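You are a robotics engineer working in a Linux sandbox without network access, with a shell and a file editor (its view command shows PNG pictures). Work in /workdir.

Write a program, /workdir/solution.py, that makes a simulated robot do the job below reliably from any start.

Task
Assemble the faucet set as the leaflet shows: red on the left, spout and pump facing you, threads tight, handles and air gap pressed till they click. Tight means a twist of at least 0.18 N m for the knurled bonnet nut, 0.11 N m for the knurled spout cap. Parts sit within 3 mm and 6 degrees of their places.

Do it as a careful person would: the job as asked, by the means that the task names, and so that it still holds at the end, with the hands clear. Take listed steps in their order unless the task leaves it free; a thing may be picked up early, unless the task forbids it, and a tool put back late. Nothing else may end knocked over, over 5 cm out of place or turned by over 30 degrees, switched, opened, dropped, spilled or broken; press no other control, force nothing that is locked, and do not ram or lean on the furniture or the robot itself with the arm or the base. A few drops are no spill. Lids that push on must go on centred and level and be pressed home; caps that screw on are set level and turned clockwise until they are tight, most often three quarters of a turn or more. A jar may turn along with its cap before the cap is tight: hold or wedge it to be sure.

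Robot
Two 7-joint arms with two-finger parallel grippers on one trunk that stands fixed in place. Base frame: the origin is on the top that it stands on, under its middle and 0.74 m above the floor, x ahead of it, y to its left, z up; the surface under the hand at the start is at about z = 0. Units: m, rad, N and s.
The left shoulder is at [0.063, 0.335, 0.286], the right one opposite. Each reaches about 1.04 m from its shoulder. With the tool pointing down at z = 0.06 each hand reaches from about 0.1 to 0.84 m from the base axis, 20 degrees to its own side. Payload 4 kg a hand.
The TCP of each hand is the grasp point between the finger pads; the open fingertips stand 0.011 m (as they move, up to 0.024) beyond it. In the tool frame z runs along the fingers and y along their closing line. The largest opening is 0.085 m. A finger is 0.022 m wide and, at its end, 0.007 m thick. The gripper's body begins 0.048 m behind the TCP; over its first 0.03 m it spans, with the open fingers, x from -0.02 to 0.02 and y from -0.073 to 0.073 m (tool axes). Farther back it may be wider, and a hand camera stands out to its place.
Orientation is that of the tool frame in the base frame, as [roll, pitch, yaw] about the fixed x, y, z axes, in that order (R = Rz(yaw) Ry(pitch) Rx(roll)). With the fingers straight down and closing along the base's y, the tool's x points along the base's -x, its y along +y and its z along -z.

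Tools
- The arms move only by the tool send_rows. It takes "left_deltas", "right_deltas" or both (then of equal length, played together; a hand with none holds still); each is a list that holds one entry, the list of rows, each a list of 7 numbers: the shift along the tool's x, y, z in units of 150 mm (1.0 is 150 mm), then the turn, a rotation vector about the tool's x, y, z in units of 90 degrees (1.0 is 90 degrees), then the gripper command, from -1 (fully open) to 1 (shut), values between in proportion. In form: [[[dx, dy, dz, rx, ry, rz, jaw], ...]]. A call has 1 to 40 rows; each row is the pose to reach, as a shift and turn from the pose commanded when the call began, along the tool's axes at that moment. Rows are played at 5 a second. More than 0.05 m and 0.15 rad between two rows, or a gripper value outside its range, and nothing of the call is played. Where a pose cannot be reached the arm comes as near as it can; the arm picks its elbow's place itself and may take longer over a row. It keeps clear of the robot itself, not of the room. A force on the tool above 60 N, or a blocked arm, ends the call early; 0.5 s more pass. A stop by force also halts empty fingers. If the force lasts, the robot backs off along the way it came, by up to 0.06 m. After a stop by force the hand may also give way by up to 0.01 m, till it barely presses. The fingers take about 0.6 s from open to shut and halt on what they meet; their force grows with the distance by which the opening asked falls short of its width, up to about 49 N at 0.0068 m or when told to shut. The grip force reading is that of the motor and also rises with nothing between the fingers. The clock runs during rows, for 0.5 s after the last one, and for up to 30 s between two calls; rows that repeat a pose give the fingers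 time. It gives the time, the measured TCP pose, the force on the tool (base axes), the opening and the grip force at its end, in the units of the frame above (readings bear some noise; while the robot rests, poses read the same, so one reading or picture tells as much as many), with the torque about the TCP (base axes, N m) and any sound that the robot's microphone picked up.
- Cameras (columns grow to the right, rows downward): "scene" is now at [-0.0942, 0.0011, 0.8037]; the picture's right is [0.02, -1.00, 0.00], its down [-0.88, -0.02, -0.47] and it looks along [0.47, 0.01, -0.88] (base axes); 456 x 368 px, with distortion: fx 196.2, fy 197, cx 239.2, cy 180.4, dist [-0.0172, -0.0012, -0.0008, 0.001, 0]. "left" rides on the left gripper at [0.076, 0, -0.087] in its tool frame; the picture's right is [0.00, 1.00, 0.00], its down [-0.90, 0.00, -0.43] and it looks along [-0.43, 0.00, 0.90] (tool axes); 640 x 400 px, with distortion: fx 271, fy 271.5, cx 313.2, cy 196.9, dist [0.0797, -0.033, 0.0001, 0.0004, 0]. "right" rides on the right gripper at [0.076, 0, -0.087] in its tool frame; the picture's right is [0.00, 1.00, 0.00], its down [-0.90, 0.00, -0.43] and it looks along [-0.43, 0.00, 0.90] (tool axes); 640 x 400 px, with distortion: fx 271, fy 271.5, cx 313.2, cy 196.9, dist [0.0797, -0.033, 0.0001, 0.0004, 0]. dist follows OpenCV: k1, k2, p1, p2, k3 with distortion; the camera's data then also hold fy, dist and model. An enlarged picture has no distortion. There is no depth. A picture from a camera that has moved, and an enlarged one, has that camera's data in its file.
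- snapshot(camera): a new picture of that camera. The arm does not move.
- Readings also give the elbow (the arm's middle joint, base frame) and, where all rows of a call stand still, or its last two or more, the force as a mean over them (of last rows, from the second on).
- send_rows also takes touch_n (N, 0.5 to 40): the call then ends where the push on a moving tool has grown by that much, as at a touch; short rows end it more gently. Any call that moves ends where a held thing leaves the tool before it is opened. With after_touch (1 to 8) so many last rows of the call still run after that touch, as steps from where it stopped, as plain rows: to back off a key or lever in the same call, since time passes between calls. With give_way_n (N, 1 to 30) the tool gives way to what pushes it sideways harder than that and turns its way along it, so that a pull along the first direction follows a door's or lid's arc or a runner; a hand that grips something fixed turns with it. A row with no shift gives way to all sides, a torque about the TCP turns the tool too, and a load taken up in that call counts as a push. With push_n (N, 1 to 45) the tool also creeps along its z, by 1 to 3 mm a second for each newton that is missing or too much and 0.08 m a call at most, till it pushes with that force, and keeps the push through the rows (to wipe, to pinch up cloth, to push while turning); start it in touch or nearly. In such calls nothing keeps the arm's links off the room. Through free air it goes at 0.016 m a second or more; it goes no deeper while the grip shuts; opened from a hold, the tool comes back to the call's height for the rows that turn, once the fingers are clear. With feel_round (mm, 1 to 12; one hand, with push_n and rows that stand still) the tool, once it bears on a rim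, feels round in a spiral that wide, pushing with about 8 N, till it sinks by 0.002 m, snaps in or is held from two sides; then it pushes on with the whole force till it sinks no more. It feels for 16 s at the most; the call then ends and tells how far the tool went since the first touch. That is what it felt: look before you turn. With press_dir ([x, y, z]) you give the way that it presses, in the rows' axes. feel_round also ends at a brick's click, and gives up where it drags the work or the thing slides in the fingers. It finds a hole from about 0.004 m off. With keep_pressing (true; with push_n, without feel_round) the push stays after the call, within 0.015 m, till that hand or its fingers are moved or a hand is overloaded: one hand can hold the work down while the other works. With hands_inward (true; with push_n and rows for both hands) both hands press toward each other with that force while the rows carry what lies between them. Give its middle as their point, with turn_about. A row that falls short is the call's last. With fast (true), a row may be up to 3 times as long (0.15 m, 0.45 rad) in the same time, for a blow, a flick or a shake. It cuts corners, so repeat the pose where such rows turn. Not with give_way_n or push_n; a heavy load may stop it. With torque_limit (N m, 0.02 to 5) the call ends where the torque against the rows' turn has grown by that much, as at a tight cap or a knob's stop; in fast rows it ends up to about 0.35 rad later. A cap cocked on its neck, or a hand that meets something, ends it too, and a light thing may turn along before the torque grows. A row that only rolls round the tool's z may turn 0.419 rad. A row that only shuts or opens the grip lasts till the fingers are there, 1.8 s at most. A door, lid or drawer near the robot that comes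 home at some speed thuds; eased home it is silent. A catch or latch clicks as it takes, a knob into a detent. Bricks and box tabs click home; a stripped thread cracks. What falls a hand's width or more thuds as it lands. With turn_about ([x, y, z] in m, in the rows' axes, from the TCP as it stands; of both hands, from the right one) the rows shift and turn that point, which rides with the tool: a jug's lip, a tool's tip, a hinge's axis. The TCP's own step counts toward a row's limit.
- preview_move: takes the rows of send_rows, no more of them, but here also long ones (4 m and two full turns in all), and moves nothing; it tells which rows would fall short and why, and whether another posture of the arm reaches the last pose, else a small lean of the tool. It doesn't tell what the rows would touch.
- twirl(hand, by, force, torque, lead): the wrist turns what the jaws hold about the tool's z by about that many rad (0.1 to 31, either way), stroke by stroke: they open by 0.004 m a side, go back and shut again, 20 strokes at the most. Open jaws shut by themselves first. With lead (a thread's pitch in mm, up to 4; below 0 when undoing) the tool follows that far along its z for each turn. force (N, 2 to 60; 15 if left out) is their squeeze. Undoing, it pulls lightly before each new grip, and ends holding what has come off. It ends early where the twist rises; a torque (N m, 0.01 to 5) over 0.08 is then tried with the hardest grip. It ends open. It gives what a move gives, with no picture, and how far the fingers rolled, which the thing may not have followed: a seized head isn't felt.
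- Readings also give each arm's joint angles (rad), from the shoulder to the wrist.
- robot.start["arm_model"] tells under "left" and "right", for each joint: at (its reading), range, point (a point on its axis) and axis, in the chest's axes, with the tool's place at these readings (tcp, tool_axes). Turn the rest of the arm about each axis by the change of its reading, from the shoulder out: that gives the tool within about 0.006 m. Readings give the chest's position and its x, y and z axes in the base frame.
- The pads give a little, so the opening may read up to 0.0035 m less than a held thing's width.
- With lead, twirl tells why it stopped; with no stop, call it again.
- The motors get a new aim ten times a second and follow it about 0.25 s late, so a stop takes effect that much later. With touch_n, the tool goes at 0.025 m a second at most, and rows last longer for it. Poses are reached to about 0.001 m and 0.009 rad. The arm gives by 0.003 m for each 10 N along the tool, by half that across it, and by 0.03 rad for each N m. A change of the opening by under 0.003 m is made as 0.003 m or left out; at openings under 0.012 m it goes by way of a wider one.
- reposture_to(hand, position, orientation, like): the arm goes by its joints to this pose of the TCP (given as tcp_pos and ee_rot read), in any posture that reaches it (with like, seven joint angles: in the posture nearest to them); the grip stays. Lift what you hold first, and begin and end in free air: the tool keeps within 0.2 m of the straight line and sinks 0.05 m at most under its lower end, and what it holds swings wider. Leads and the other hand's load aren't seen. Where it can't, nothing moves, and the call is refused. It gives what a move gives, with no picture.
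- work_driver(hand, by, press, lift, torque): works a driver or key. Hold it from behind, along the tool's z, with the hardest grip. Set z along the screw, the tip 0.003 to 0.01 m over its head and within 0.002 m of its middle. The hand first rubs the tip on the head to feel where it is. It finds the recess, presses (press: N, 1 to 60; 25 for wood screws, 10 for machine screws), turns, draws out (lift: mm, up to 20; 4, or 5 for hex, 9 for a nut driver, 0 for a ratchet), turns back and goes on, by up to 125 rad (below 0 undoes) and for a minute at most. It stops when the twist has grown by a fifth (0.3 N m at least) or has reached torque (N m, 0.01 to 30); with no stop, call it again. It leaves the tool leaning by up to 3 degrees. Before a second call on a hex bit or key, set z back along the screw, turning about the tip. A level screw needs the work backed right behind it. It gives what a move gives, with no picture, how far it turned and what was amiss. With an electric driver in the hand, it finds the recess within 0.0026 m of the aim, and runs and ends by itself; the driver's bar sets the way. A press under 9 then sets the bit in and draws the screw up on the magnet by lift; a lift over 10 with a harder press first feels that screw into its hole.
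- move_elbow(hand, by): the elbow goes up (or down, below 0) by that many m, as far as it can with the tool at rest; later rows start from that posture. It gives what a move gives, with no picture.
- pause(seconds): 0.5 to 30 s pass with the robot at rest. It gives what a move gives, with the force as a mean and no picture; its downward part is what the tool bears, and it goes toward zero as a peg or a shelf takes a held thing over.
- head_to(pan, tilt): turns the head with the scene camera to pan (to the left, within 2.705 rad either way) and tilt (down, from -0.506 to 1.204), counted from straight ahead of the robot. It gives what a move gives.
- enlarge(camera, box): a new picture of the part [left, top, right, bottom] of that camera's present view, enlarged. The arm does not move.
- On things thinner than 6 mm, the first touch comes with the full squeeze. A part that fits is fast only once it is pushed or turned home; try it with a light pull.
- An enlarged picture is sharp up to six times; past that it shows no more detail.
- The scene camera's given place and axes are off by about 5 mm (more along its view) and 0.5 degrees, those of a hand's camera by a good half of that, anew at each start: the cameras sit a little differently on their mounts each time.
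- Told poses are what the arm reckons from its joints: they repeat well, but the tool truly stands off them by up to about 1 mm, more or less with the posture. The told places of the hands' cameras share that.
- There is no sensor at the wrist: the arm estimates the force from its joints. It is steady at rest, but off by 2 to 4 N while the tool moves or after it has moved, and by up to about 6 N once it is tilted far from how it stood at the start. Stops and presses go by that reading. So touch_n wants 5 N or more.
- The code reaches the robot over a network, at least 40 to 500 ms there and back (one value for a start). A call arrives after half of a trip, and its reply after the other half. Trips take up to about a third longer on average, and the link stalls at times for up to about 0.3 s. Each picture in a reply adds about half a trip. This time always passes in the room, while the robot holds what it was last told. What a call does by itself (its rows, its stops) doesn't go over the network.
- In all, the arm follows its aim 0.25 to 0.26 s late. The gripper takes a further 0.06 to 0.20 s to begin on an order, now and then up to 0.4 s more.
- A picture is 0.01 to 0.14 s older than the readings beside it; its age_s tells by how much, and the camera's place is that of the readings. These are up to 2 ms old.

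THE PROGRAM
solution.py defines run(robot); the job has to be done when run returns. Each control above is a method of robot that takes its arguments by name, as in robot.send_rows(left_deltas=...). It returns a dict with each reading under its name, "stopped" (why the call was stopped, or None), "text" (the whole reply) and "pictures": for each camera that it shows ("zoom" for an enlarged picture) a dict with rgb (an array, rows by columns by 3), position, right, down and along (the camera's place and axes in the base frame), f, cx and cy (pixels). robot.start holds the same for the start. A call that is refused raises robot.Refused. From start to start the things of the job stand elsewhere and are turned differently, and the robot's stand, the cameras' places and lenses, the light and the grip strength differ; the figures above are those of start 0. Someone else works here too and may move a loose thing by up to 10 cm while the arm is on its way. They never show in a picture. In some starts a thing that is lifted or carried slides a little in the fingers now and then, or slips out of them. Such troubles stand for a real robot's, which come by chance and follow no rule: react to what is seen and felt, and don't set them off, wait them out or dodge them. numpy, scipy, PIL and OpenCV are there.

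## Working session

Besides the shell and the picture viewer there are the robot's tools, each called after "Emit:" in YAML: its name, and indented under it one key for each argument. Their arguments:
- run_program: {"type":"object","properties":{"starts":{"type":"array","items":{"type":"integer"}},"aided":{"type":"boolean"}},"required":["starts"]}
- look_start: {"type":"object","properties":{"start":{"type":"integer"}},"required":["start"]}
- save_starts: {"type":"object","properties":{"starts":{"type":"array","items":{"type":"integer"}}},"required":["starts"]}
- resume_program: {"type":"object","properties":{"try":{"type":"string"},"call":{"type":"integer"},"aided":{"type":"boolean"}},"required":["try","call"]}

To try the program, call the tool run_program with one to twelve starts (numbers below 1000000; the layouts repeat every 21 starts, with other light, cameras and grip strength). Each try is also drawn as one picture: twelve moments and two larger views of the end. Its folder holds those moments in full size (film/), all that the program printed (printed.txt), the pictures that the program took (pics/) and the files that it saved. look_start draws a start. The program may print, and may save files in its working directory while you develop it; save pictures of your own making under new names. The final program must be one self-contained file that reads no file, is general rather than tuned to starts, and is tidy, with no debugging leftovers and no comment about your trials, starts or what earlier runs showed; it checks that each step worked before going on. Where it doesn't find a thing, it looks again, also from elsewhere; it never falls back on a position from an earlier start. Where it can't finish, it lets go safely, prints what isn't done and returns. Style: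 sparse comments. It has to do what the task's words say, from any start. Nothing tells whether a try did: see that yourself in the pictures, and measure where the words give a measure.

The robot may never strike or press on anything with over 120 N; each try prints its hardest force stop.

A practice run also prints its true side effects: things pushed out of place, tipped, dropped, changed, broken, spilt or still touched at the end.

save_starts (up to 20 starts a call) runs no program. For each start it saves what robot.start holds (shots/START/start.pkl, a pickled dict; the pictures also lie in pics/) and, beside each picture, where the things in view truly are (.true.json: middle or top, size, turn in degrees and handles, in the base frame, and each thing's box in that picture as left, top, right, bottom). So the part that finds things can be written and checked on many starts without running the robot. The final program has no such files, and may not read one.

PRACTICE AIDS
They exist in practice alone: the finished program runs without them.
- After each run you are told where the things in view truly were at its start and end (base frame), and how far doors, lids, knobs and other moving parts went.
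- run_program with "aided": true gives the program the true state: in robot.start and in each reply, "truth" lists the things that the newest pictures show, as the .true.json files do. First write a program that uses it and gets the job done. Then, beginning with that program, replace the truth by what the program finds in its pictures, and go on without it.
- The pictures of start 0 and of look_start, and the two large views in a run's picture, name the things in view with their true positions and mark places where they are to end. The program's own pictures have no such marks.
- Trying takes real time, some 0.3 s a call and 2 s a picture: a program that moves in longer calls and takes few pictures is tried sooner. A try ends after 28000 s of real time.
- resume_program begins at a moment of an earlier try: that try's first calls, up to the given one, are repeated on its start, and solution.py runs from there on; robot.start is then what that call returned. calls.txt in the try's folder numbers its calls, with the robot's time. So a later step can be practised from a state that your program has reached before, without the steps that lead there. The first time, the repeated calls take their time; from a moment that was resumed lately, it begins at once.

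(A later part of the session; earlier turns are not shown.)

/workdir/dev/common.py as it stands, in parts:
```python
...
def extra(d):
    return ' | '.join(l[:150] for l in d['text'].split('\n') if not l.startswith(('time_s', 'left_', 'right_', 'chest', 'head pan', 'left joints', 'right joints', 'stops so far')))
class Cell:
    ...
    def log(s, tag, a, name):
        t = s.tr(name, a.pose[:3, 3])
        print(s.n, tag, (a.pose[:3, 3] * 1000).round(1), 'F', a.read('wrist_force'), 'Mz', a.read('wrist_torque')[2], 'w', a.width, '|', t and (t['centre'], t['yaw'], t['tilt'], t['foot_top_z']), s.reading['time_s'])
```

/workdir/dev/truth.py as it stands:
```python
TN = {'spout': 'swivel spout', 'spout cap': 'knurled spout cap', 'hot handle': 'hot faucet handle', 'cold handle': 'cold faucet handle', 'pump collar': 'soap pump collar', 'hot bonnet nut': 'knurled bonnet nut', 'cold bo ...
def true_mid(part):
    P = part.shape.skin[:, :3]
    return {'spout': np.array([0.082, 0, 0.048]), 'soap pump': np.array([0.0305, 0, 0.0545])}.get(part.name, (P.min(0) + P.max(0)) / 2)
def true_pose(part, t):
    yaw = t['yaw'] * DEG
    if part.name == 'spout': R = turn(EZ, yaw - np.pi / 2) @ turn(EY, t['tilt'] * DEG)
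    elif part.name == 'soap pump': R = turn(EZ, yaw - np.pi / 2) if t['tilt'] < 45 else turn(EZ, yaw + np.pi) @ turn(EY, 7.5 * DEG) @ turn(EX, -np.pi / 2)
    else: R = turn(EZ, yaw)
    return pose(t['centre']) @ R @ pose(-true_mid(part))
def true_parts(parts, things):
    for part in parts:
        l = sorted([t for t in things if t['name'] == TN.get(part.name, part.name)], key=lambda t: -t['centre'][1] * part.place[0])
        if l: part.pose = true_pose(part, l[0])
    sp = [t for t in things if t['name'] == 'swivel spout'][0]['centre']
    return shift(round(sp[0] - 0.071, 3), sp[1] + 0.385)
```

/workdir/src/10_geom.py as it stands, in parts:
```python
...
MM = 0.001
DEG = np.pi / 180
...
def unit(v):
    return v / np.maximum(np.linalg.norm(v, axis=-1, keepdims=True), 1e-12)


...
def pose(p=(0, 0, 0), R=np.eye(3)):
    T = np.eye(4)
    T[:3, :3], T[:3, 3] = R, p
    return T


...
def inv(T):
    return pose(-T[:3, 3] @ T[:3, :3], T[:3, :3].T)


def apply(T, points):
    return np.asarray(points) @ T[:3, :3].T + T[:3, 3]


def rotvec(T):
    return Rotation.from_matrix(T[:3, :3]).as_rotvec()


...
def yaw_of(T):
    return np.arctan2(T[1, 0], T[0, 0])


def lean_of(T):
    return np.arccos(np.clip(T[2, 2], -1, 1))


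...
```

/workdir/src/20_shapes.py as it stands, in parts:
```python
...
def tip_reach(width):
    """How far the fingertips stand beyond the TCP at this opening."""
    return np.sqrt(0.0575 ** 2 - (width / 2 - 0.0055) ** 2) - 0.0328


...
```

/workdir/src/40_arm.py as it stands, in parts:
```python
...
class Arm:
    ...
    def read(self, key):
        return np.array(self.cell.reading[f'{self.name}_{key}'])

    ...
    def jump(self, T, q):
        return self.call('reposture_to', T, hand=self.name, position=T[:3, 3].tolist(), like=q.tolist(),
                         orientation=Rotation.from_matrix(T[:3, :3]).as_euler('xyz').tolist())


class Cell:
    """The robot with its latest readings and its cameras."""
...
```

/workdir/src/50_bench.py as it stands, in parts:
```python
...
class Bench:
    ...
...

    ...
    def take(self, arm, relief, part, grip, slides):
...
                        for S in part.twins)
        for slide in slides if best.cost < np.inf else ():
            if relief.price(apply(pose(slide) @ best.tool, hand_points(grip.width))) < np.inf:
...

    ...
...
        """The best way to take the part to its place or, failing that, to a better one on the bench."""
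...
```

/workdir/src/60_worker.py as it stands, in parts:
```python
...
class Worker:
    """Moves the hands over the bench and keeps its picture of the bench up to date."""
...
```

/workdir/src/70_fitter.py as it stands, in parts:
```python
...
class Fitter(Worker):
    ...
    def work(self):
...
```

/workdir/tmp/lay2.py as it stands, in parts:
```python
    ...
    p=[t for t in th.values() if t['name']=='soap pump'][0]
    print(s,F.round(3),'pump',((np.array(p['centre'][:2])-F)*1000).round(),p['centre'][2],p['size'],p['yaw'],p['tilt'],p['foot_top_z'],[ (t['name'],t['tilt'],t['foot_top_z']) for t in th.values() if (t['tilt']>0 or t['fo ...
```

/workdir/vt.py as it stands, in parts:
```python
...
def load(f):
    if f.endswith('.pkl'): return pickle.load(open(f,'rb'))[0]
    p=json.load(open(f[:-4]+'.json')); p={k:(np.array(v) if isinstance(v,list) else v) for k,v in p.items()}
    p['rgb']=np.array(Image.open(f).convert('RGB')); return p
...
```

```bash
            self.columns[np.linalg.norm(self.grid[..., :2] - foot[:2], axis=2) < 0.055] = 0.36

    def place(self, part):
        return self.pose @ shift(0, *np.array(part.place) * MM) @ turn(EZ, part.facing)

    def things(self, *without):
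        fixed = [(shape, self.pose) for shape in (self.valve, self.deck, self.jig) if self.pose is not None]
        return fixed + [(p.shape, p.pose) for p in self.parts if p not in without and p.pose is not None]

    def covers(self, points, margin=0.0):
        """Whether the points are over the bench."""
        return (np.abs(apply(inv(self.pose), points)[..., :2]) < np.array([0.44, 0.64]) - margin).all(-1)

    def locate(self, part, T):
        part.pose, footprint = T, np.zeros(CELLS, np.uint8)
        footprint[cells(part.points())] = 1
        self.cluttered &= cv2.dilate(footprint, disc(0.012)) == 0

    def note(self, view):
        """Marks where the view shows bare bench, and where something that is no known thing."""
        at, _, inside = view.pixels(self.grid)
        known = np.minimum(view.robot, view.depths(self.things()))
        k = 2 * int(0.004 * view.f / view.eye[2, 3]) + 1
        inside &= (cv2.erode(known, np.ones((k, k), np.uint8))[at] > 8) & self.covers(self.grid)
        wood = view.colours[WOOD][at] > 0.4
        steep = np.linalg.norm(self.grid[..., :2] - view.eye[:2, 3], axis=2) < 0.5 * view.eye[2, 3]
        self.cluttered[inside] = (~wood & (steep | ~self.bare))[inside]
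        self.bare[inside] = ~self.cluttered[inside]

    def clutter(self):
        """Heights for unknown things: a wide one is the leaflet, which leans away from the robot."""
        mask = cv2.morphologyEx(self.cluttered.astype(np.uint8), cv2.MORPH_OPEN, disc(0.006))
        mask = ndimage.binary_fill_holes(mask).astype(np.uint8)
        _, labels, stats, _ = cv2.connectedComponentsWithStats(mask)
        wide = (stats[labels, cv2.CC_STAT_WIDTH] * CELL > 0.25) & (mask > 0)
        run = np.zeros(CELLS, np.float32)
        for i in np.flatnonzero(wide.any(1)):
            run[i] = wide[i] * (CELL + ndimage.maximum_filter1d(run[i - 1], 2 * (i % 2) + 1))
        return np.where(wide, np.minimum(0.02 + 2.3 * run, 0.29), mask * 0.08).astype(np.float32)

    def relief(self, without=None):
        points = [apply(T, shape.skin[:, :3]) for shape, T in self.things(without)]
        return Relief(np.maximum(self.columns, self.clutter()), np.vstack(points + [-EZ]))

    def room(self, relief, height):
        """How good each cell is to work at: far from all that is higher than height, and in easy reach."""
        taken = (relief.top > height) | ~self.covers(self.grid, 0.03)
        room = np.minimum(cv2.distanceTransform((~taken).astype(np.uint8), cv2.DIST_L2, 5) * CELL, 0.13)
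        reach = np.array([np.linalg.norm(self.grid[..., :2] - arm.links.shoulder[:2], axis=2) for arm in self.arms])
        return room - 0.3 * np.maximum(np.abs(reach - 0.47) - 0.14, 0).min(0) - 0.02 * reach.max(0)

    def stance(self, arm, relief, T, width, rise, gaps=(0.0035,)):
        """What it costs the arm to come down from rise above T and work there."""
        if T[2, 2] > 0.05:
            return Stance()
        options = []
        for room in gaps:
            hand = hand_points(opening := min(width + 2 * room, OPEN) if width else 0)
            price = relief.price(np.vstack([apply(T, hand), apply(T @ BACK, hand)]))
            options.append((price + 300 * (gaps[0] - room), opening))
        price, opening = min(options)
        q, strain = arm.links.inverse(T) if price < np.inf else (None, 0)
        if q is None:
            return Stance()
        forearm = np.linspace(*arm.links.forward(q)[1][1:], 8)[:, None] + circle(1, 1) * 0.035 - EZ * 0.05
        if relief.sunk(forearm, -1) > 0:
            return Stance()
        price += 0.6 * np.arccos(-T[2, 2]) ** 2 + 20 * max(np.linalg.norm(T[:3, 3] - arm.links.shoulder) - 0.68, 0)
        price += 4 * sum(other is arm and near(T, miss, 0.03, 0.45) for other, miss in self.misses)
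        inward = unit((arm.links.shoulder - T[:3, 3]) * [1, 1, 0])
        for nearer in (0, 0.04):
            hover = pose(inward * nearer + EZ * (rise - 0.035 * abs(T[2, 2]))) @ T @ BACK
            above, more = arm.links.inverse(hover, q, 1.0)
            if above is not None and np.abs(above - q).max() < 1.0:
                return Stance(price + (strain + more) / 2 + 50 * nearer, T, hover, above, opening)
        return Stance()

    def slides(self, part, relief):
        """The shifts, shortest first, after which the part can be lifted clear of the deck."""
        points = part.points(0.005)

        def under(points):
            p = np.abs(apply(inv(self.pose), points))
            return (p[..., 0] < 0.066) & (p[..., 1] < 0.226) & (p[..., 2] < 0.064)

        if not under(points).any() or points[:, 2].min() > 0.015:
            return [np.zeros(3)]
        found = []
        for way in circle(1, 0.39):
            steps = np.outer(np.arange(0.01, 0.16, 0.005), way)
            paths = points + steps[:, None] + EZ * 0.004
            blocked = under(paths).any(1)
            if not blocked[-1]:
                count = np.argmin(blocked) + 2
                path = paths[:count][~under(paths[:count])]
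                inward = np.diff(under(paths[:count]).sum(1)).max(initial=0) > 3
                if not inward and relief.sunk(path, 0) < 0:
                    found.append(steps[:count][-1])
        return sorted(found, key=np.linalg.norm)

    def take(self, arm, relief, part, grip, slides):
        best = cheapest(self.stance(arm, relief, part.pose @ S @ grip.tool, grip.width, TAKE_RISE, TAKE_GAPS)
                        for S in part.twins)
        for slide in slides if best.cost < np.inf else ():
            if relief.price(apply(pose(slide) @ best.tool, hand_points(grip.width))) < np.inf:
                return Move(grip.cost + best.cost, arm, grip.width, best, slide)
        return Move()

    def seatings(self, part, relief):
        """The poses in which the part may go on, each with the price of turning it afterwards."""
        place = self.place(part)
        found = [(0, place @ S) for S in part.twins]
        for yaw in np.arange(-150, 151, 30) * DEG if part.order == 1 else ():
            points = apply(place @ turn(EZ, yaw), part.shape.hull())
            points = points[np.linalg.norm(points[:, :2] - place[:2, 3], axis=1) > 0.03]
            if yaw and relief.sunk(points, 2) < 0:
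                found.append((2 + abs(yaw), place @ turn(EZ, yaw)))
        return found + [(price + 1, shift(z=part.sinks * MM) @ T) for price, T in found if part.sinks]

    def layings(self, part, relief):
        """Poses in which the part may be laid on the bench, each with the price of going on from it."""
        found, merit = [], self.room(relief, 0)
        for _ in range(4):
            spot = self.grid[np.unravel_index(merit.argmax(), CELLS)].astype(float)
            merit[np.linalg.norm(self.grid - spot, axis=2) < 0.15] = -1
            for T, yaw in itertools.product(map(part.resting, part.rests), np.arange(0, 2 * np.pi, np.pi / 4)):
                goal = pose(spot) @ turn(EZ, yaw) @ T
                price = relief.price(apply(goal, part.shape.hull(0.008)) + EZ * 0.003)
                twins = part.twins[::1 if part.order else 2] if 0.3 < lean_of(T) < 2.8 else [pose()]
                found += [(price + 6 * lean_of(T), goal @ S) for S in twins if price < 1]
        return found

    def put(self, arm, relief, tool, width, goals, rise):
        best = Stance()
        for price, goal in sorted(goals, key=lambda option: option[0]):
            if price < best.cost:
                stance = self.stance(arm, relief, goal @ tool, width, rise)
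                best = cheapest([best, dataclasses.replace(stance, cost=stance.cost + price)])
        return best

    def nudges(self, part, relief):
        """Pushes with shut fingers, priced by the room that they leave the part."""
        everything, room = self.relief(), self.room(relief, 0.03)
        points, middle = part.points(0.004), part.middle * [1, 1, 0]
        for way in circle(1, 0.39):
            steps = itertools.takewhile(lambda step: relief.sunk(points + step + EZ * 0.002, 0) < 0,
                                        np.outer(np.arange(0.015, 0.08, 0.01), way))
            slide = max(steps, key=lambda step: room[cells(points + step)].mean(), default=np.zeros(3))
            gain = room[cells(points + slide)].mean() - room[cells(points)].mean()
            behind = ((points - middle) @ way)[np.abs((points - middle) @ np.cross(EZ, way)) < 0.014]
            tips = [(apply(part.pose, hook) * [1, 1, 0] + EZ * 0.014, 0, relief) for hook in part.hooks]
            tips += [(middle + way * (behind.min(initial=0) - 0.017) + EZ * (0.004 + 0.011 * abs(np.sin(tilt))),
                      tilt, everything) for tilt in np.arange(-40, 41, 20) * DEG]
            for (tip, tilt, heights), side, arm in itertools.product(tips if gain > 0.004 else (), range(4), self.arms):
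                T = pose(tip) @ downward(np.arctan2(way[1], way[0]) + side * np.pi / 2, tilt) @ shift(z=-tip_reach(0))
                take = self.stance(arm, heights, T, 0, TAKE_RISE)
                if take.cost < np.inf and arm.links.inverse(pose(slide) @ T)[0] is not None:
                    path = apply(T, hand_points(0)) + np.linspace(0 * slide, slide + way * 0.006, 5)[:, None]
                    yield Move(take.cost + relief.price(path) - 150 * gain, arm, 0, take, slide + way * 0.006)

    def plan(self, part):
        """The best way to take the part to its place or, failing that, to a better one on the bench."""
        relief = self.relief(part)
        slides = self.slides(part, relief)
        takes = functools.cache(lambda arm, i: self.take(arm, relief, part, part.grips[i], slides))
        for seats in (True, False):
            goals = self.seatings(part, relief) if seats else self.layings(part, relief)
            best, rise = Move(), part.entry * MM * seats + PUT_RISE
            for i, arm in itertools.product(np.argsort([grip.cost for grip in part.grips]), self.arms):
                grip = part.grips[i]
                if (grip.seats or not seats) and grip.cost < best.cost and (move := takes(arm, i)).cost < best.cost:
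                    put = self.put(arm, relief, grip.tool, grip.width, goals, rise)
                    best = cheapest([best, dataclasses.replace(move, cost=move.cost + put.cost, seats=seats)])
            if best.cost < np.inf:
                return best
        return cheapest(self.nudges(part, relief))

    def follow(self, move, part, before):
        """The move, adapted to where the part is now seen; None if it no longer suits."""
        T = part.pose @ inv(before) @ move.take.tool
        take = self.stance(move.arm, self.relief(part), T, move.width, TAKE_RISE, TAKE_GAPS)
        if near(T, move.take.tool, 0.02, 0.3) and take.cost < move.take.cost + 4:
            return dataclasses.replace(move, take=take)
        return None


E
sed -i 's/^TAKE_RISE, TAKE_GAPS = 0.14, (0.007, 0.0035)/TAKE_RISE, PUT_RISE = 0.14, 0.06\nTAKE_GAPS = (0.007, 0.0035)/' src/50_bench.py
cat > src/60_worker.py <<'E'
# ---------------------------------------------------------------- moving and looking

class Worker:
    """Moves the hands over the bench and keeps its picture of the bench up to date."""

    def __init__(self, robot):
        self.cell = Cell(robot)
        self.arms = self.cell.arms
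        self.bench = Bench(self.arms)
        self.active = None

    def route(self, arm, T, q):
        """Poses along the arc of the joints to T, lifted over whatever stands in the way."""
        relief, points = self.bench.relief(arm.load), np.vstack([hand_points(arm.width), hand_points(arm.opening)])
        if arm.load:
            points = np.vstack([points, apply(arm.held, arm.load.shape.hull())])
        middle = arm.links.forward((arm.joints + q) / 2)[0]
        middle[:3, 3] = 0.42, 0.5 * middle[1, 3], 0.33
        via, options = arm.links.inverse(middle, (arm.joints + q) / 2, 1.0)[0], []
        for postures in [(arm.joints, q)] + [(arm.joints, via, q)] * (via is not None):
            arc = [arm.links.forward(a + (b - a) * t)[0] for a, b in zip(postures, postures[1:])
                   for t in np.linspace(0, 1, int(np.abs(b - a).max() / 0.08) + 2)]
            arc = [arm.aim] + arc[1:-1] + [T]
            lifts = ndimage.maximum_filter1d([max(relief.sunk(apply(P, points), -1) + 0.02, 0) for P in arc], 3)
            options.append((max(*lifts, 0.15), [shift(z=lift) @ P for lift, P in zip(lifts, arc)] + [T]))
        return min(options, key=lambda option: option[0])[1]

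    def travel(self, arm, T, q, opening=OPEN):
        if self.active not in (None, arm):
            self.park(self.active)
        self.active = arm
        arm.go(self.route(arm, T, q)[0], step=0.03)
        if not arm.load:
            arm.opening = opening
        arrived = arm.line(*self.route(arm, T, q), step=0.045)
        if not arrived and not self.cell.reading['stopped']:
            arm.line(at_height(arm.aim, max(arm.aim[2, 3], 0.38)))
            arrived = arm.jump(at_height(T, max(T[2, 3], 0.38)), q) and arm.line(T)
        if not arrived:
            raise Trouble('the arm did not get there')
        if np.abs(arm.joints - q).max() > 0.8:
            arm.jump(T, q)

    def park(self, arm):
        T = shift(0.2, 0.62 * arm.side, 0.42) @ downward(0.6 * arm.side)
        self.active = arm
        self.travel(arm, T, arm.links.inverse(T, arm.joints)[0])
        self.active = None

    def look(self, arm, points, *ignored):
        """A view of the points, knowing what hides them: the robot, its load and other things."""
        view = self.cell.photograph(arm.name, arm.pose @ arm.camera, points)
        if arm.load:
            arm.load.pose = arm.pose @ arm.held
        view.robot = view.depths([(finger_shape(arm.width), arm.pose), *self.arms[0].limbs, *self.arms[1].limbs])
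        view.front = np.minimum(view.robot, view.depths(self.bench.things(*ignored)))
        return view

    def overlook(self, point, height, arms=None, yaws=range(-180, 180, 30)):
        """Brings a camera to a new place over the point, looking down past the fingers; gives its arm."""
        relief, options = self.bench.relief(), []
        for arm, yaw, lean in itertools.product(arms or self.arms, yaws, (0, 10, 20)):
            inward = unit((arm.links.shoulder - point) * [1, 1, 0])
            T = (pose(point) @ turn(np.cross(EZ, inward), lean * DEG) @ shift(z=height)
                 @ downward(yaw * DEG, -13 * DEG) @ pose(-arm.camera[:3, 3]))
            q, strain = arm.links.inverse(T, arm.joints)
            if q is not None and relief.sunk(apply(T, hand_points(OPEN)), -1) < -0.02:
                cost = strain + lean / 10 + 0.1 * np.abs(q - arm.joints).sum() + (arm is not self.active)
                options.append((cost + 9 * near(T, arm.pose, 0.06, 1.0), arm, T, q))
        if not options:
            raise Trouble('no camera gets there')
        _, arm, T, q = min(options, key=lambda option: option[0])
        self.travel(arm, T, q)
        return arm

    def find_deck(self):
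        """Finds the deck roughly, with the head's camera."""
        bench, whole = self.bench, Shape(2)
        whole.skin = np.vstack([bench.deck.skin, bench.valve.skin[::4]])
        for pan in (0.0, 0.45, -0.45):
            self.cell.call('head_to', pan=pan, tilt=1.05)
            eye = eye_of(self.cell.call('snapshot', camera='scene')['pictures']['scene'])
            middle = eye[:3, 3] - eye[:3, 2] * eye[2, 3] / eye[2, 2]
            view = self.cell.photograph('scene', eye, box_around(middle, (0.21, 0.42, 0)))
            for _, T in Plan(view, middle, (0.25, 0.4)).search(whole, pose(), np.arange(-45, 46, 3) * DEG, 2):
                T = fit(view, [(bench.valve, T), (bench.deck, T)], spreads(6, 6, 2, 0.1, 0.1, 2), T) @ T
                colour, share = colouring(view, bench.valve, T)
                if agreement(view, [(bench.valve, T)]) * colour > 0.3 and share > 0.9:
                    bench.pose = shift(*T[:2, 3]) @ turn(EZ, yaw_of(T))
                    return
        raise Trouble('the deck is not to be seen')

    def find_mount(self, arm):
        """Finds how the camera sits on the hand, from the edges of the open pads."""
        for x in (-0.15, -0.12, 0.1):
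            self.overlook(apply(self.bench.pose, (x, 0.3 * arm.side, 0)), 0.42, [arm])
            tool, pads = arm.pose, pad_shape(arm.width)
            view = self.look(arm, apply(tool, box_around((0, 0, 0), (0.012, OPEN / 2 + 0.015, 0.02))))
            view.front = view.depths([])
            frame, spread = pose(tool[:3, 3], view.eye[:3, :3]), spreads(2, 2, 3, 0.25, 0.25, 0.25)
            starts = [pose(depth * MM * view.eye[:3, 2]) @ tool for depth in (0, -4, 4)]
            seen = [fit(view, [(pads, T)], spread, frame, rounds=(1, 0.4, 0.15, 0, 0)) @ T for T in starts]
            scores = [agreement(view, [(pads, T)], 0) for T in seen]
            if max(scores) > 0.6:
                self.cell.mounts[arm.name] = (self.cell.mounts[arm.name] @ inv(view.eye) @ tool
                                              @ inv(seen[np.argmax(scores)]) @ view.eye)
                return
        raise Trouble('the hand camera does not show its fingers')

    def sight_deck(self, arm):
        """The deck's x, y and yaw, as the arm's camera sees them from opposite sides."""
        bench = self.bench
        for yaw in (0, 180):
            self.overlook(apply(bench.pose, (0, 0, 0.1)), 0.3, [arm], range(yaw - 45, yaw + 46, 15))
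            view = self.look(arm, apply(bench.pose, box_around((0, 0, 0.11), (0.05, 0.21, 0.03))))
            view.front = view.robot
            things = [(bench.valve, bench.pose), (bench.deck, bench.pose)]
            T = fit(view, things, spreads(5, 5, 0.5, 0.1, 0.1, 1), bench.pose, rounds=(1, 0.4, 0.15, 0, 0)) @ bench.pose
            if agreement(view, [(bench.valve, T), (bench.deck, T)]) > 0.5:
                yield *T[:2, 3], yaw_of(T)

    def guesses(self, plan, part, fallen):
        """Poses of the part in the plan's view, each with its merit."""
        for T in [part.resting(rest) for rest in part.rests[:None if fallen else part.usual]] + part.stands:
            for score, guess in plan.search(part.shape, T, part.yaws(T), 3):
                seen = match(plan.view, part.shape, [(guess, spreads(3, 3, 0.5, 0.3, 0.3, 4))], rounds=(1, 0))
                yield seen.edge * (score * seen.colour * seen.share) ** 0.5, part, seen.pose

    def identify(self, views, parts, fallen=False):
        """Gives each of the parts the best pose that no other explains better."""
        found = []
        for view in views:
            plan = Plan(view, *view.footprint())
            found += [guess for part in parts for guess in self.guesses(plan, part, fallen)]
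        for merit, part, T in sorted(found, key=lambda guess: -guess[0]):
            points = apply(T, part.shape.hull(0.006))
            if part.pose is None and merit > 0.33 and all(
                    (cKDTree(p.points(0.006)).query(points)[0] < 0.008).mean() < 0.25
                    for p in self.bench.parts if p.pose is not None):
                self.bench.locate(part, T)

    def survey(self):
        bench, decks, views = self.bench, [], []
        for arm in self.arms:
            self.find_mount(arm)
            decks += self.sight_deck(arm)
            if decks:
                x, y, yaw = np.mean(decks, axis=0)
                bench.pose = shift(x, y) @ turn(EZ, yaw)
            for y in (0.15 * arm.side, 0.43 * arm.side):
                self.overlook(apply(bench.pose, (0.02, y, 0)), 0.47, [arm], [90 * arm.side + d for d in (0, -10, 10)])
                views += [self.look(arm, apply(bench.pose, box_around((x, y, 0), (0.25, 0.17, 0)))) for x in (-0.1, 0.16)]
        if not decks:
            raise Trouble('the valve body is not where it seemed to be')
        self.identify(views, bench.parts)
        for view in views:
            bench.note(view)
        for part in bench.parts:
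            if part.pose is None:
                self.seek(part)
        nuts = [part for part in bench.parts if 'nut' in part.name]
        nuts[0].pose, nuts[1].pose = sorted((nut.pose for nut in nuts), key=lambda T: -T[1, 3])

    def seek(self, part, around=None):
        """Looks for the part, however it lies: first around a point, then all over the bench."""
        bench = self.bench
        part.pose = None
        points = [apply(bench.pose, (x, y, 0)) for x in (-0.22, 0.04, 0.28) for y in (-0.45, -0.15, 0.15, 0.45)]
        points.sort(key=lambda p: bench.bare[cells(box_around(p, (0.08, 0.1, 0)))].mean() if around is None
                    else np.linalg.norm(p - around))
        for point in ([] if around is None else [around * [1, 1, 0]]) + points:
            try:
                arm = self.overlook(point, 0.44)
            except Trouble:
                continue
            view = self.look(arm, box_around(point, (0.18, 0.18, 0)))
            self.identify([view], [p for p in bench.parts if p.pose is None], fallen=True)
            bench.note(view)
            if part.pose is not None:
                return
        raise Trouble(f'the {part.name} is nowhere to be seen')

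    def confirm(self, arm, part):
        """Looks closely at the part where it was last seen; tells whether it is there."""
        view = self.look(arm, box_around(part.points(0.01), 0.008), part)
        seen = match(view, part.shape, [(part.pose, spreads(3, 3, 0.5, 0.3, 0.3, 3)),
                                        (part.pose, spreads(4, 4, 2, 5, 5, 5))])
        for twin in [p for p in self.bench.parts if p.plain and part.plain and p is not part and not p.fitted]:
            other = match(view, twin.shape, [(at_height(seen.pose, 0), spreads(3, 3, 0.5, 0.3, 0.3, 3))])
            if other.plausible and other.edge > seen.edge + 0.1 and twin.pose is not None:
                part.pose, twin.pose = twin.pose, other.pose
                return False
        if seen.plausible:
            self.bench.locate(part, seen.pose)
        return seen.plausible

    def spot(self, arm, part):
        """Looks at the part and its surroundings, and for it if it has gone; tells whether it is in view."""
        middle, before = part.middle, part.pose
        there = self.confirm(arm, part)
        if not there and part.pose is not before:
            return False
        view = self.look(arm, box_around(part.points(0.02), (0.11, 0.11, 0)), part)
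        if not there:
            part.pose = None
            self.identify([view], [part], fallen=True)
        self.bench.note(view)
        if part.pose is None:
            self.seek(part, middle)
            return False
        return True

    def sight_load(self, arm):
        """Measures how the part sits in the fingers."""
        part, tool = arm.load, arm.pose
        points = apply(arm.held, part.shape.hull(0.008))
        view = self.look(arm, apply(tool, box_around(points[np.abs(points[:, 0]) < 0.08], 0.008)), part)
        frame, spread = tool @ shift(z=0.008), spreads(1.5, 0.3, 2, 0.5, 3, 0.5)
        trials = [(part.pose, spread)] + [(frame @ turn(EY, tilt * DEG) @ inv(frame) @ part.pose, 2.5 * spread)
                                          for tilt in (0, 15, -15, 35, -35)]
        seen = match(view, part.shape, trials, frame)
        if seen.edge < 0.4:
            raise Trouble('it cannot be made out in the fingers')
        arm.held, part.pose = inv(tool) @ seen.pose, seen.pose

    def sight_place(self, arm, part, error=pose(), doubt=1.5):
        """By how much the part's place, as the camera sees it from here, is off its reckoned pose."""
        bench = self.bench
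        centre = bench.place(part)[:3, 3] + EZ * part.entry * MM / 2
        view = self.look(arm, box_around(centre, (0.035, 0.035, 0.015 + part.entry * MM / 2)))
        firm = [p for p in bench.parts if p.fitted and p is not part and p.order not in (1, 2)]
        view.front = np.minimum(view.robot, view.depths([(p.shape, p.pose) for p in bench.parts
                                                         if p not in firm and p.pose is not None]))
        things = [(bench.valve, bench.pose), (bench.deck, bench.pose)] + [(p.shape, p.pose) for p in firm]
        found = fit(view, [(shape, error @ T) for shape, T in things],
                    spreads(doubt, doubt, 0.2, 0.02, 0.02, 0.1), pose(centre)) @ error
        return found if agreement(view, [(shape, found @ T) for shape, T in things]) > 0.4 else error


E
cat > src/70_fitter.py <<'E'
# ---------------------------------------------------------------- the job

class Fitter(Worker):
    def approach(self, part):
        """Brings a hand close over the part, looking as it goes, until a plan fits what it sees."""
        bench = self.bench
        for _ in range(6):
            if part.pose is None:
                self.seek(part)
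            move = bench.plan(part)
            if move.cost == np.inf:
                self.spot(self.overlook(part.middle * [1, 1, 0], 0.36), part)
                continue
            arm, before, self.aimed = move.arm, part.pose, (move.arm, move.take.tool)
            self.travel(arm, move.take.hover, move.take.posture)
            if not self.spot(arm, part):
                bench.misses.append(self.aimed)
            elif move := bench.follow(move, part, before):
                before, tool = part.pose, move.take.tool
                arm.jaws(move.take.opening)
                arm.go(shift(z=np.clip(part.points()[:, 2].max() - tool[2, 3], 0, 0.04) + 0.02) @ tool @ BACK, step=0.025)
                if not self.confirm(arm, part):
                    bench.misses.append(self.aimed)
                elif move := bench.follow(move, part, before):
                    return move
        raise Trouble('there is no way to take it')

    def reach_in(self, arm, tool):
        arm.aim = arm.pose
        if not arm.feel(tool @ BACK, tool):
            raise Trouble('the fingers met something on the way down')

    def fetch(self, part):
        """Takes the part up or, where it has no room for that, pushes it to where it has more."""
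        move = self.approach(part)
        arm = move.arm
        arm.jaws(move.take.opening)
        self.reach_in(arm, move.take.tool)
        if not move.width:
            start = arm.pose
            arm.feel(pose(move.slide) @ arm.aim, step=0.003, force=12)
            part.pose = pose((arm.pose - start)[:3, 3] - unit(move.slide) * 0.006) @ part.pose
            arm.line(pose(-unit(move.slide) * 0.004) @ arm.aim, step=0.004)
            arm.go(arm.aim @ BACK, step=0.012)
            return move
        if abs(arm.jaws(0) - move.width) > 0.0045:
            raise Trouble('the fingers did not get it')
        points = apply(inv(arm.pose), part.points(0.001))
        between = points[(np.abs(points[:, 0]) < 0.011) & (np.abs(points[:, 2] - tip_reach(move.width) + 0.018) < 0.018), 1]
        across = (between.min() + between.max()) / 2 if len(between) else 0
        arm.load, arm.held = part, shift(y=-across) @ inv(arm.pose) @ part.pose
        arm.go(shift(z=0.004) @ arm.aim, step=0.004)
        if move.slide.any() and not arm.feel(pose(move.slide) @ arm.aim, force=12):
            raise Trouble('it is caught under the deck')
        arm.go(shift(z=0.035) @ arm.aim, step=0.012)
        self.sight_load(arm)
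        return move

    def carry(self, arm, goals, rise):
        """Takes the load over the best of the goals; gives that goal and the opening to let go with."""
        put = self.bench.put(arm, self.bench.relief(arm.load), inv(arm.held), arm.width, goals, rise)
        if put.cost == np.inf:
            raise Trouble('it cannot be put there as it sits in the fingers')
        self.aimed, hover = (arm, put.tool), at_height(put.tool, put.hover[2, 3])
        q = arm.links.inverse(hover, put.posture, 1.0)[0]
        self.travel(arm, *((put.hover, put.posture) if q is None else (hover, q)))
        return put.tool @ arm.held, put.opening

    def release(self, arm, opening):
        part, arm.load = arm.load, None
        if part:
            part.pose = arm.pose @ arm.held
        arm.jaws(opening)
        arm.line(arm.aim @ BACK, step=0.012)

    def lay_down(self, arm):
        part = arm.load
        for _ in range(3):
            planned = arm.held
            goal, opening = self.carry(arm, self.bench.layings(part, self.bench.relief(part)), PUT_RISE)
            self.sight_load(arm)
            if near(planned, arm.held, 0.004, 6 * DEG):
                break
        arm.feel(shift(z=-0.008) @ goal @ inv(arm.held), step=0.003, force=7)
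        self.release(arm, opening)

    def line_up(self, arm, part, goal):
        """Lowers the load by eye to just over its way in; gives the goal as seen, or None if the load slid."""
        planned, error = arm.held, pose()
        height = self.bench.place(part)[2, 3] + (part.entry + 6) * MM
        for doubt in (1.5, 0.6, 0.4, 0.4):
            self.sight_load(arm)
            if not near(planned, arm.held, 0.004, 6 * DEG):
                return None
            error = self.sight_place(arm, part, error, doubt)
            above = at_height(error @ goal, height)
            if near(part.pose, above, 0.0025, 2 * DEG):
                break
            arm.go(shift(z=0.015) @ above @ inv(arm.held), step=0.02)
            arm.feel(above @ inv(arm.held))
        return error @ goal

    def sink(self, arm, part, goal, search):
        """Lowers the load onto its place; tells whether it got there."""
        home, tool = self.bench.place(part)[2, 3], goal @ inv(arm.held)
        let_fall = goal[2, 3] > home + 0.003
        bottom = tool if let_fall else shift(z=-0.003) @ tool

        def excess():
            return (arm.pose @ arm.held)[2, 3] - max(goal[2, 3], home + part.stands_off * MM) - 0.002

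        start = arm.aim = arm.pose
        goals = [at_height(tool, start[2, 3] - 0.004), bottom]
        for first in (0, 1, 1):
            if arm.feel(*goals[first:], step=0.0025, force=6) and let_fall:
                break
            before = excess()
            arm.push(11)
            if not 0 < excess() < before - 0.002:
                break
        if excess() > 0 and search:
            arm.push(11, feel_round=3)
        self.sight_load(arm)
        if excess() > 0:
            arm.line(at_height(arm.aim, start[2, 3] + 0.01), step=0.008)
            self.sight_load(arm)
            return False
        return True

    def seat(self, arm, part):
        bench, blocked = self.bench, 0
        for _ in range(6):
            goal, opening = self.carry(arm, bench.seatings(part, bench.relief(part)), part.entry * MM + PUT_RISE)
            goal = self.line_up(arm, part, goal)
            if goal is None:
                continue
            if self.sink(arm, part, goal, search=blocked > 0):
                self.release(arm, opening)
                part.fitted = True
                part.pose = self.bench.seated(part, part.stands_off * MM)
                return self.inspect(arm, part, part.stands_off + 2.5)
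            blocked += 1
            if blocked == 3:
                break
        raise Trouble('it does not go on')

    def inspect(self, arm, part, high=2.0):
        """Checks by eye that the part sits on its place, at most so many mm too high."""
        place = self.bench.place(part)
        for again in (False, True):
            if again:
                arm = self.overlook(part.middle, 0.24)
            view = self.look(arm, box_around(part.points(0.01), 0.008), part)
            frame = pose(place[:3, 3] + EZ * (part.middle - place[:3, 3]))
            trials = [(part.pose, spreads(1.5, 1.5, 1.5, 0.7, 0.7, 3)), (part.pose, spreads(4, 4, 4, 5, 5, 8))]
            trials += [(shift(z=rise) @ part.pose, spreads(4, 4, 4, 6, 6, 10)) for rise in (0.008, 0.016)]
            seen = match(view, part.shape, trials, frame)
            off = inv(place) @ seen.pose
            if seen.plausible and np.hypot(*off[:2, 3]) < 0.004 and off[2, 3] < high * MM and lean_of(off) < 4 * DEG:
                part.pose = seen.pose
                part.pose = self.bench.seated(part, max(off[2, 3], 0) if high > 3 else 0)
                return
        part.fitted, part.pose = False, seen.pose
        raise Trouble('it does not sit right')

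    def come_over(self, part, grips, turns=(0.0,)):
        """Brings a hand over the fitted part, for a grip with room for these turns; gives the tool's goal."""
        bench, options = self.bench, []
        relief = bench.relief(part)
        for arm, grip, S in itertools.product(self.arms, grips, part.twins):
            T = part.pose @ S @ grip.tool
            stances = [bench.stance(arm, relief, about(part.pose[:3, 3], turn(EZ, a)) @ T, grip.width, 0.08, (0.005,))
                       for a in turns]
            cost = max(stance.cost for stance in stances) + grip.cost + (arm is not self.active)
            if cost < np.inf:
                options.append((cost + 0.2 * np.abs(stances[0].posture - arm.joints).sum(), arm, stances[0]))
        if not options:
            raise Trouble('there is no room to get at it')
        _, arm, stance = min(options, key=lambda option: option[0])
        self.aimed = arm, stance.tool
        self.travel(arm, stance.hover, stance.posture)
        error = self.sight_place(arm, part)
        arm.jaws(stance.opening)
        arm.go(shift(z=0.005) @ error @ stance.tool @ BACK, step=0.02)
        return arm, error, error @ stance.tool

    def tighten(self, part):
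        grip = cheapest(part.grips)
        grip = dataclasses.replace(grip, tool=shift(z=0.002) @ grip.tool)
        arm, _, tool = self.come_over(part, [grip], (0, 1.0, -1.0))
        self.reach_in(arm, tool)
        for _ in range(4):
            arm.call('twirl', hand=arm.name, by=30, force=20, torque=part.torque, lead=1.5)
            if tight := 'rose to the torque' in self.cell.reading['text']:
                break
        self.release(arm, grip.width + 0.012)
        part.pose = self.bench.seated(part)
        self.inspect(arm, part)
        if not tight:
            raise Trouble('it does not get tight')

    def press(self, part):
        tips = Grip(shift(z=part.shape.hull()[:, 2].max()) @ downward() @ shift(z=-tip_reach(0)), 0, 0, True)
        arm, _, tool = self.come_over(part, [tips])
        clicks = self.cell.clicks
        arm.feel(shift(z=-0.008) @ tool, step=0.003, force=7)
        for force in (30, 45):
            if self.cell.clicks == clicks:
                arm.push(force)
        arm.line(shift(z=0.045) @ arm.aim, step=0.015)
        arm.jaws(OPEN)
        part.pose = self.bench.seated(part)
        self.inspect(arm, part)
        if self.cell.clicks == clicks:
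            raise Trouble('it did not click')

    def face(self, part):
        """Swivels the part until it faces the robot; tells whether that was needed."""
        for turned in range(4):
            angle = wrap(yaw_of(self.bench.place(part)) - yaw_of(part.pose))
            if abs(angle) < 3 * DEG:
                return turned > 0
            grips = [grip for grip in part.grips if grip.seats and grip.cost < 0.5]
            arm, error, tool = self.come_over(part, grips, np.linspace(0, angle, 4))
            self.reach_in(arm, tool)
            width, swivel = arm.jaws(0), about(apply(error, part.pose[:3, 3]), turn(EZ, angle / 20))
            arm.play([np.linalg.matrix_power(swivel, i + 1) @ tool for i in range(20)], touch_n=15)
            part.pose = arm.pose @ inv(tool) @ part.pose
            self.release(arm, width + 0.01)
            part.pose = self.bench.seated(part)
            self.inspect(arm, part)
        raise Trouble('it does not turn to face the robot')

    def install(self, part):
        for _ in range(5):
            if part.fitted:
                break
            move = self.fetch(part)
            self.heard = self.cell.clicks
            if move.seats:
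                self.seat(move.arm, part)
            elif move.width:
                self.lay_down(move.arm)
        if not part.fitted:
            raise Trouble('it cannot be taken in a way that fits')
        if part.torque:
            self.tighten(part)
        if part.clicks and self.cell.clicks == self.heard:
            self.press(part)
        if part.order == 1:
            self.face(part)

    def let_go(self):
        """Frees the hand at work, laying down what it holds."""
        arm = self.active
        if arm is None:
            return
        part = arm.load
        if part and arm.width > 0.003:
            self.lay_down(arm)
            return
        arm.load = None
        self.release(arm, min(arm.width + 0.01, OPEN))
        if part:
            self.seek(part, (arm.pose @ arm.held)[:3, 3])

    def persist(self, name, step, *arguments):
        for _ in range(6):
            try:
                if self.tangled:
                    self.let_go()
                self.tangled = False
                return step(*arguments)
            except Trouble as trouble:
                print(f'{name}: {trouble}')
                self.tangled = True
                self.bench.misses += [self.aimed] * (self.aimed is not None)
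                self.aimed = None
        raise Trouble(f'gave up on the {name}')

    def work(self):
        self.aimed, self.tangled = None, False
        for arm in self.arms:
            self.park(arm)
        self.find_deck()
        self.survey()
        for part in self.bench.parts:
            self.persist(part.name, self.install, part)
        self.park(self.active)
E
python3 - <<'E'
def sub(f,a,b):
    s=open(f).read(); assert s.count(a)==1,(f,a); open(f,'w').write(s.replace(a,b))
sub('/workdir/src/50_bench.py','''    def things(self, *without):''','''    def seated(self, part, rise=0.0):
        """The part's pose, put straight over its place but turned as it is."""
        return pose(self.place(part)[:3, 3] + EZ * rise) @ turn(EZ, yaw_of(part.pose))

    def things(self, *without):''')
sub('/workdir/src/30_vision.py','''    def pixels(self, points):''','''    def footprint(self):
        """The middle and half size of a box round what it shows of the bench."""
        corners = (np.array([(0, 0), (1, 0), (0, 1), (1, 1)]) * self.size - self.centre) / self.f
        rays = unit(np.column_stack([corners, np.ones(4)])) @ self.eye[:3, :3].T
        ends = rays[:, :2] * self.eye[2, 3] / np.maximum(-rays[:, 2:], 0.6)
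        ends = np.vstack([ends, 0.7 * ends]) + self.eye[:2, 3]
        return (ends.min(0) + ends.max(0)) / 2, np.ptp(ends, axis=0) / 2

    def pixels(self, points):''')
sub('/workdir/src/25_parts.py','''    @property
    def twins(self):''','''    @property
    def plain(self):
        """Whether it is round and all chrome, and so easily taken for another such part."""
        return not self.order and (self.shape.skin[:, 9] == CHROME).all()

    @property
    def twins(self):''')
E
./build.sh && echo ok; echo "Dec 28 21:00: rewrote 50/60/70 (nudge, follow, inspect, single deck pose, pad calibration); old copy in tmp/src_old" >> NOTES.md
```

```text
ok
```

```bash
cd /workdir; df -h . | tail -1; cat > dev/trace.py <<'E'
import time, pickle, sys, traceback
np.set_printoptions(precision=1, suppress=True, linewidth=200)
LOG = open('log.txt', 'w'); T0 = time.time()
def say(*a): print(*a, file=LOG, flush=True)
def extra(d):
    return ' | '.join(l[:170] for l in d['text'].split('\n') if not l.startswith(('time_s', 'left_', 'right_', 'chest', 'head pan', 'left joints', 'right joints', 'stops so far')))
_call = Cell.call
def call(s, name, **kw):
    s.n = getattr(s, 'n', 0) + 1
    d = _call(s, name, **kw); e = extra(d)
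    e = e.replace('the force on the tool changed by as much as was asked', 'touch').replace("; the commanded pose now lies on the row's line, as far along as the tool got", '')
    if name == 'enlarge': s.last = d['pictures']['zoom']
    elif e and name not in ('snapshot', 'head_to') or name == 'reposture_to': say('    >', s.n, name, sys._getframe(3).f_code.co_name, sys._getframe(4).f_code.co_name, e[:330])
    return d
Cell.call = call
def truth_of(w, part, T=None, th=None):
    T = part.pose if T is None else T
    l = [t for t in th or w.cell.reading.get('truth') or [] if t['name'] == TN.get(part.name, part.name)]
    if not l or T is None: return None, ''
    c = apply(T, true_mid(part))
    t = min(l, key=lambda t: np.linalg.norm(c - t['centre']))
    return t, 'err%s lean %.0f/%s' % ((c - t['centre']) / MM, lean_of(T) / DEG, t['tilt'])
_look = Worker.look
def look(w, arm, points, *ignored):
    v = _look(w, arm, points, *ignored); c = w.cell
    why = sys._getframe(1).f_code.co_name.replace('<listcomp>', 'survey')
    n = 'v%04d_%s' % (c.n, why); p = dict(c.last)
    cv2.imwrite(n + '.jpg', p.pop('rgb')[:, :, ::-1], [cv2.IMWRITE_JPEG_QUALITY, 97, cv2.IMWRITE_JPEG_SAMPLING_FACTOR, cv2.IMWRITE_JPEG_SAMPLING_FACTOR_444])
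    p.update(cam=arm.name, tool=arm.pose, width=arm.width, truth=c.reading.get('truth'), deck=w.bench.pose, eye=v.eye, wood=c.wood[arm.name], joints=[a.joints for a in w.arms],
             parts={q.name: (q.pose, q.fitted) for q in w.bench.parts}, job=getattr(w, 'job', None), load=arm.load and arm.load.name, held=arm.held, ignored=[q.name for q in ignored])
    pickle.dump(p, open(n + '.pk', 'wb'))
    return v
Worker.look = look
def traced(cls, name, after=None):
    f = getattr(cls, name)
    def g(w, *a, **k):
        M.clear(); r = f(w, *a, **k); say(w.cell.n, 't%.0f' % w.cell.reading['time_s'], name, after(w, r, *a) if after else ''); return r
    setattr(cls, name, g)
def tilt(T): return np.arccos(-T[2, 2]) / DEG
_match = match; M = []; _agree = agreement; A = [0]
def match(*a, **k): M.append(_match(*a, **k)); return M[-1]
def agreement(*a): A[0] = _agree(*a); return A[0]
def lk(): return 'like ' + ' / '.join('%.2f %.2f %.2f' % (m.edge, m.colour, m.share) for m in M[:3])
def true_at(w, part):
    t = truth_of(w, part, w.bench.place(part))[0]
    return t and 'TRUE %s yaw %s tilt %s z %s' % ((np.array(t['centre']) - w.F) / MM, t['yaw'], t['tilt'], t['foot_top_z'])
traced(Worker, 'find_deck', lambda w, r: ((w.bench.pose[:3, 3] - w.F) / MM, round(yaw_of(w.bench.pose) / DEG, 2), round(A[0], 2)))
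traced(Worker, 'find_mount', lambda w, r, a: '%s %s %s %.2f' % (a.name, w.cell.mounts[a.name][:3, 3] / MM, rotvec(w.cell.mounts[a.name]) / DEG * 10, A[0]))
_sd = Worker.sight_deck
def sight_deck(w, a):
    for d in _sd(w, a): say('deck', a.name, (np.array(d[:2]) - w.F[:2]) / MM, '%.2f %.2f' % (d[2] / DEG, A[0])); yield d
Worker.sight_deck = sight_deck
traced(Worker, 'survey', lambda w, r: ' | '.join('%s %s' % (p.name, truth_of(w, p, None, w.cell.robot.start.get('truth'))[1][3:]) for p in w.bench.parts))
traced(Worker, 'confirm', lambda w, r, a, p: '%s %s %s' % (r, lk(), truth_of(w, p)[1]))
traced(Worker, 'seek', lambda w, r, p, *a: '%s %s %s' % (p.name, p.pose[:3, 3] / MM, truth_of(w, p)[1]))
traced(Worker, 'sight_place', lambda w, r, a, p, *x: 'shift %s %.2f' % (((r @ w.bench.place(p))[:3, 3] - w.bench.place(p)[:3, 3] + (w.bench.pose[:3, 3] - w.F) * w.F.any()) / MM, A[0]))
traced(Fitter, 'approach', lambda w, m, p: '%s w%.0f open %.0f tilt %.0f cost %.1f %.1f seats %s at %s slide %s' % (m.arm.name, m.width / MM, m.take.opening / MM, tilt(m.take.tool), m.cost, m.take.cost, m.seats, m.take.tool[:3, 3] / MM, m.slide / MM))
traced(Fitter, 'lay_down')
traced(Fitter, 'reach_in', lambda w, r, a, T: 'miss %s' % ((a.pose - T)[:3, 3] / MM))
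traced(Fitter, 'sink', lambda w, r, a, p, g: '%s tilt %.0f off %s F %s %s' % (r, tilt(a.pose), (p.pose - g)[:3, 3] / MM, a.read('wrist_force'), true_at(w, p)))
_insp = Fitter.inspect
def inspect(w, a, p, *x):
    M.clear()
    try: _insp(w, a, p, *x)
    finally:
        if M: off = inv(w.bench.place(p)) @ M[-1].pose; say(w.cell.n, 'inspect', p.fitted, lk(), 'off', off[:3, 3] / MM, 'lean %.1f yaw %.1f' % (lean_of(off) / DEG, yaw_of(off) / DEG), true_at(w, p))
Fitter.inspect = inspect
_sl = Worker.sight_load
def sight_load(w, a):
    h = a.held; M.clear()
    try: _sl(w, a)
    finally:
        D = a.held @ inv(h)
        say(w.cell.n, 'load w%.1f moved %s %s' % (a.width / MM, D[:3, 3] / MM, rotvec(D) / DEG), lk(), truth_of(w, a.load)[1])
Worker.sight_load = sight_load
_acall = Arm.call
def acall(a, name, aim=None, **k):
    before = a.pose
    try: return _acall(a, name, aim, **k)
    finally:
        if name == 'twirl' or 'push_n' in k or ('touch_n' in k and sys._getframe(4).f_code.co_name in ('sink', 'press')):
            say('   ', 'twirl' if name == 'twirl' else 'push' if 'push_n' in k else 'feel', 'went', (a.pose - before)[:3, 3] / MM, 'tip %.1f' % ((a.pose[2, 3] - tip_reach(max(a.width, 0))) / MM),
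                'foot %.1f' % ((a.pose @ a.held)[2, 3] / MM) if a.load else '', 'F', a.read('wrist_force'))
Arm.call = acall
_inst = Fitter.install
def install(w, part):
    w.job = part.name; say('=====', part.name, 'real %.0f' % (time.time() - T0))
    try: _inst(w, part)
    except Trouble as e: say('!!!!!', w.cell.n, part.name, e); raise
Fitter.install = install
def begin(robot):
    w = Fitter(robot); w.F = np.zeros(3)
    if robot.start.get('truth'): w.F = true_parts([], robot.start['truth'])[:3, 3]
    return w
E
cat > dev/t6.py <<'E'
def run(robot):
    w = begin(robot)
    try: w.work()
    except Exception: say(traceback.format_exc()); print(traceback.format_exc()[-300:])
    finally: print('real %.0f sim %.0f' % (time.time() - T0, w.cell.reading['time_s']), [p.name for p in w.bench.parts if not p.fitted])
E
sed -i 's/m.put.tool@inv(m.grip.tool)/None/' tmp/p1.py
cat > tmp/p1.py <<'E'
exec(open('dev/off.py').read()); exec(open('dev/truth.py').read())
import json
class Rb: pass
for s in map(int,sys.argv[1:]):
    r=Rb(); r.start=pickle.load(open(f'shots/{s}/start.pkl','rb')); c=Cell(r); b=Bench(c.arms)
    th=list({(t['name'],tuple(t['centre'])):t for cam in ('scene','left','right') for t in json.load(open(f'shots/{s}/pics/000_{cam}.true.json'))['things']}.values())
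    b.pose=true_parts(b.parts,th)
    out=[];t0=time.time()
    for part in b.parts:
        if part.pose is None: out.append(part.name+" ?"); continue
        for k in range(3):
            t1=time.time(); m=b.plan(part)
            if m.cost==np.inf: out.append(part.name+' NONE'); break
            if m.cost>5 or not m.seats or m.slide.any() or k: out.append('%s %s%.0f w%.0f c%.1f %s slide%s %.0fs'%(part.name,m.arm.name[0],np.arccos(-m.take.tool[2,2])/DEG,m.width/MM,m.cost,'S' if m.seats else 'lay',np.round(m.slide[:2]/MM),time.time()-t1))
            if m.width: break
            part.pose=pose(m.slide-unit(m.slide)*.006)@part.pose
        part.pose=b.place(part)
    print(s,'%.0fs'%(time.time()-t0),' | '.join(out),flush=True)
E
export OMP_NUM_THREADS=1; (python3 tmp/p1.py 0 2 5 6 10 > tmp/o1 2>&1 &  python3 tmp/p1.py 14 16 18 19 20 > tmp/o2 2>&1; wait); cat tmp/o1 tmp/o2
```

```text
/dev/vda        252G  2.0G   80G   3% /
0 4s hot handle l30 w58 c8.4 S slide[0. 0.] 0s | soap pump l8 w7 c10.4 lay slide[0. 0.] 0s
2 4s soap pump NONE
5 3s cold cartridge ? | soap pump l15 w26 c5.9 S slide[0. 0.] 0s
6 4s deck plate r0 w0 c-9.0 lay slide[81.  0.] 1s | deck plate r0 w56 c0.9 S slide[0. 0.] 0s | soap pump l45 w26 c12.5 S slide[0. 0.] 0s
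10 4s deck plate l0 w56 c0.9 S slide[-35.   0.] 0s
14 4s air gap cap NONE | soap pump l15 w26 c7.4 S slide[0. 0.] 0s
16 4s spout cap NONE | soap pump l15 w26 c5.7 S slide[0. 0.] 0s
18 3s soap pump l0 w26 c7.7 S slide[0. 0.] 0s
19 4s hot bonnet nut NONE
20 3s soap pump l15 w26 c5.7 S slide[0. 0.] 0s
```

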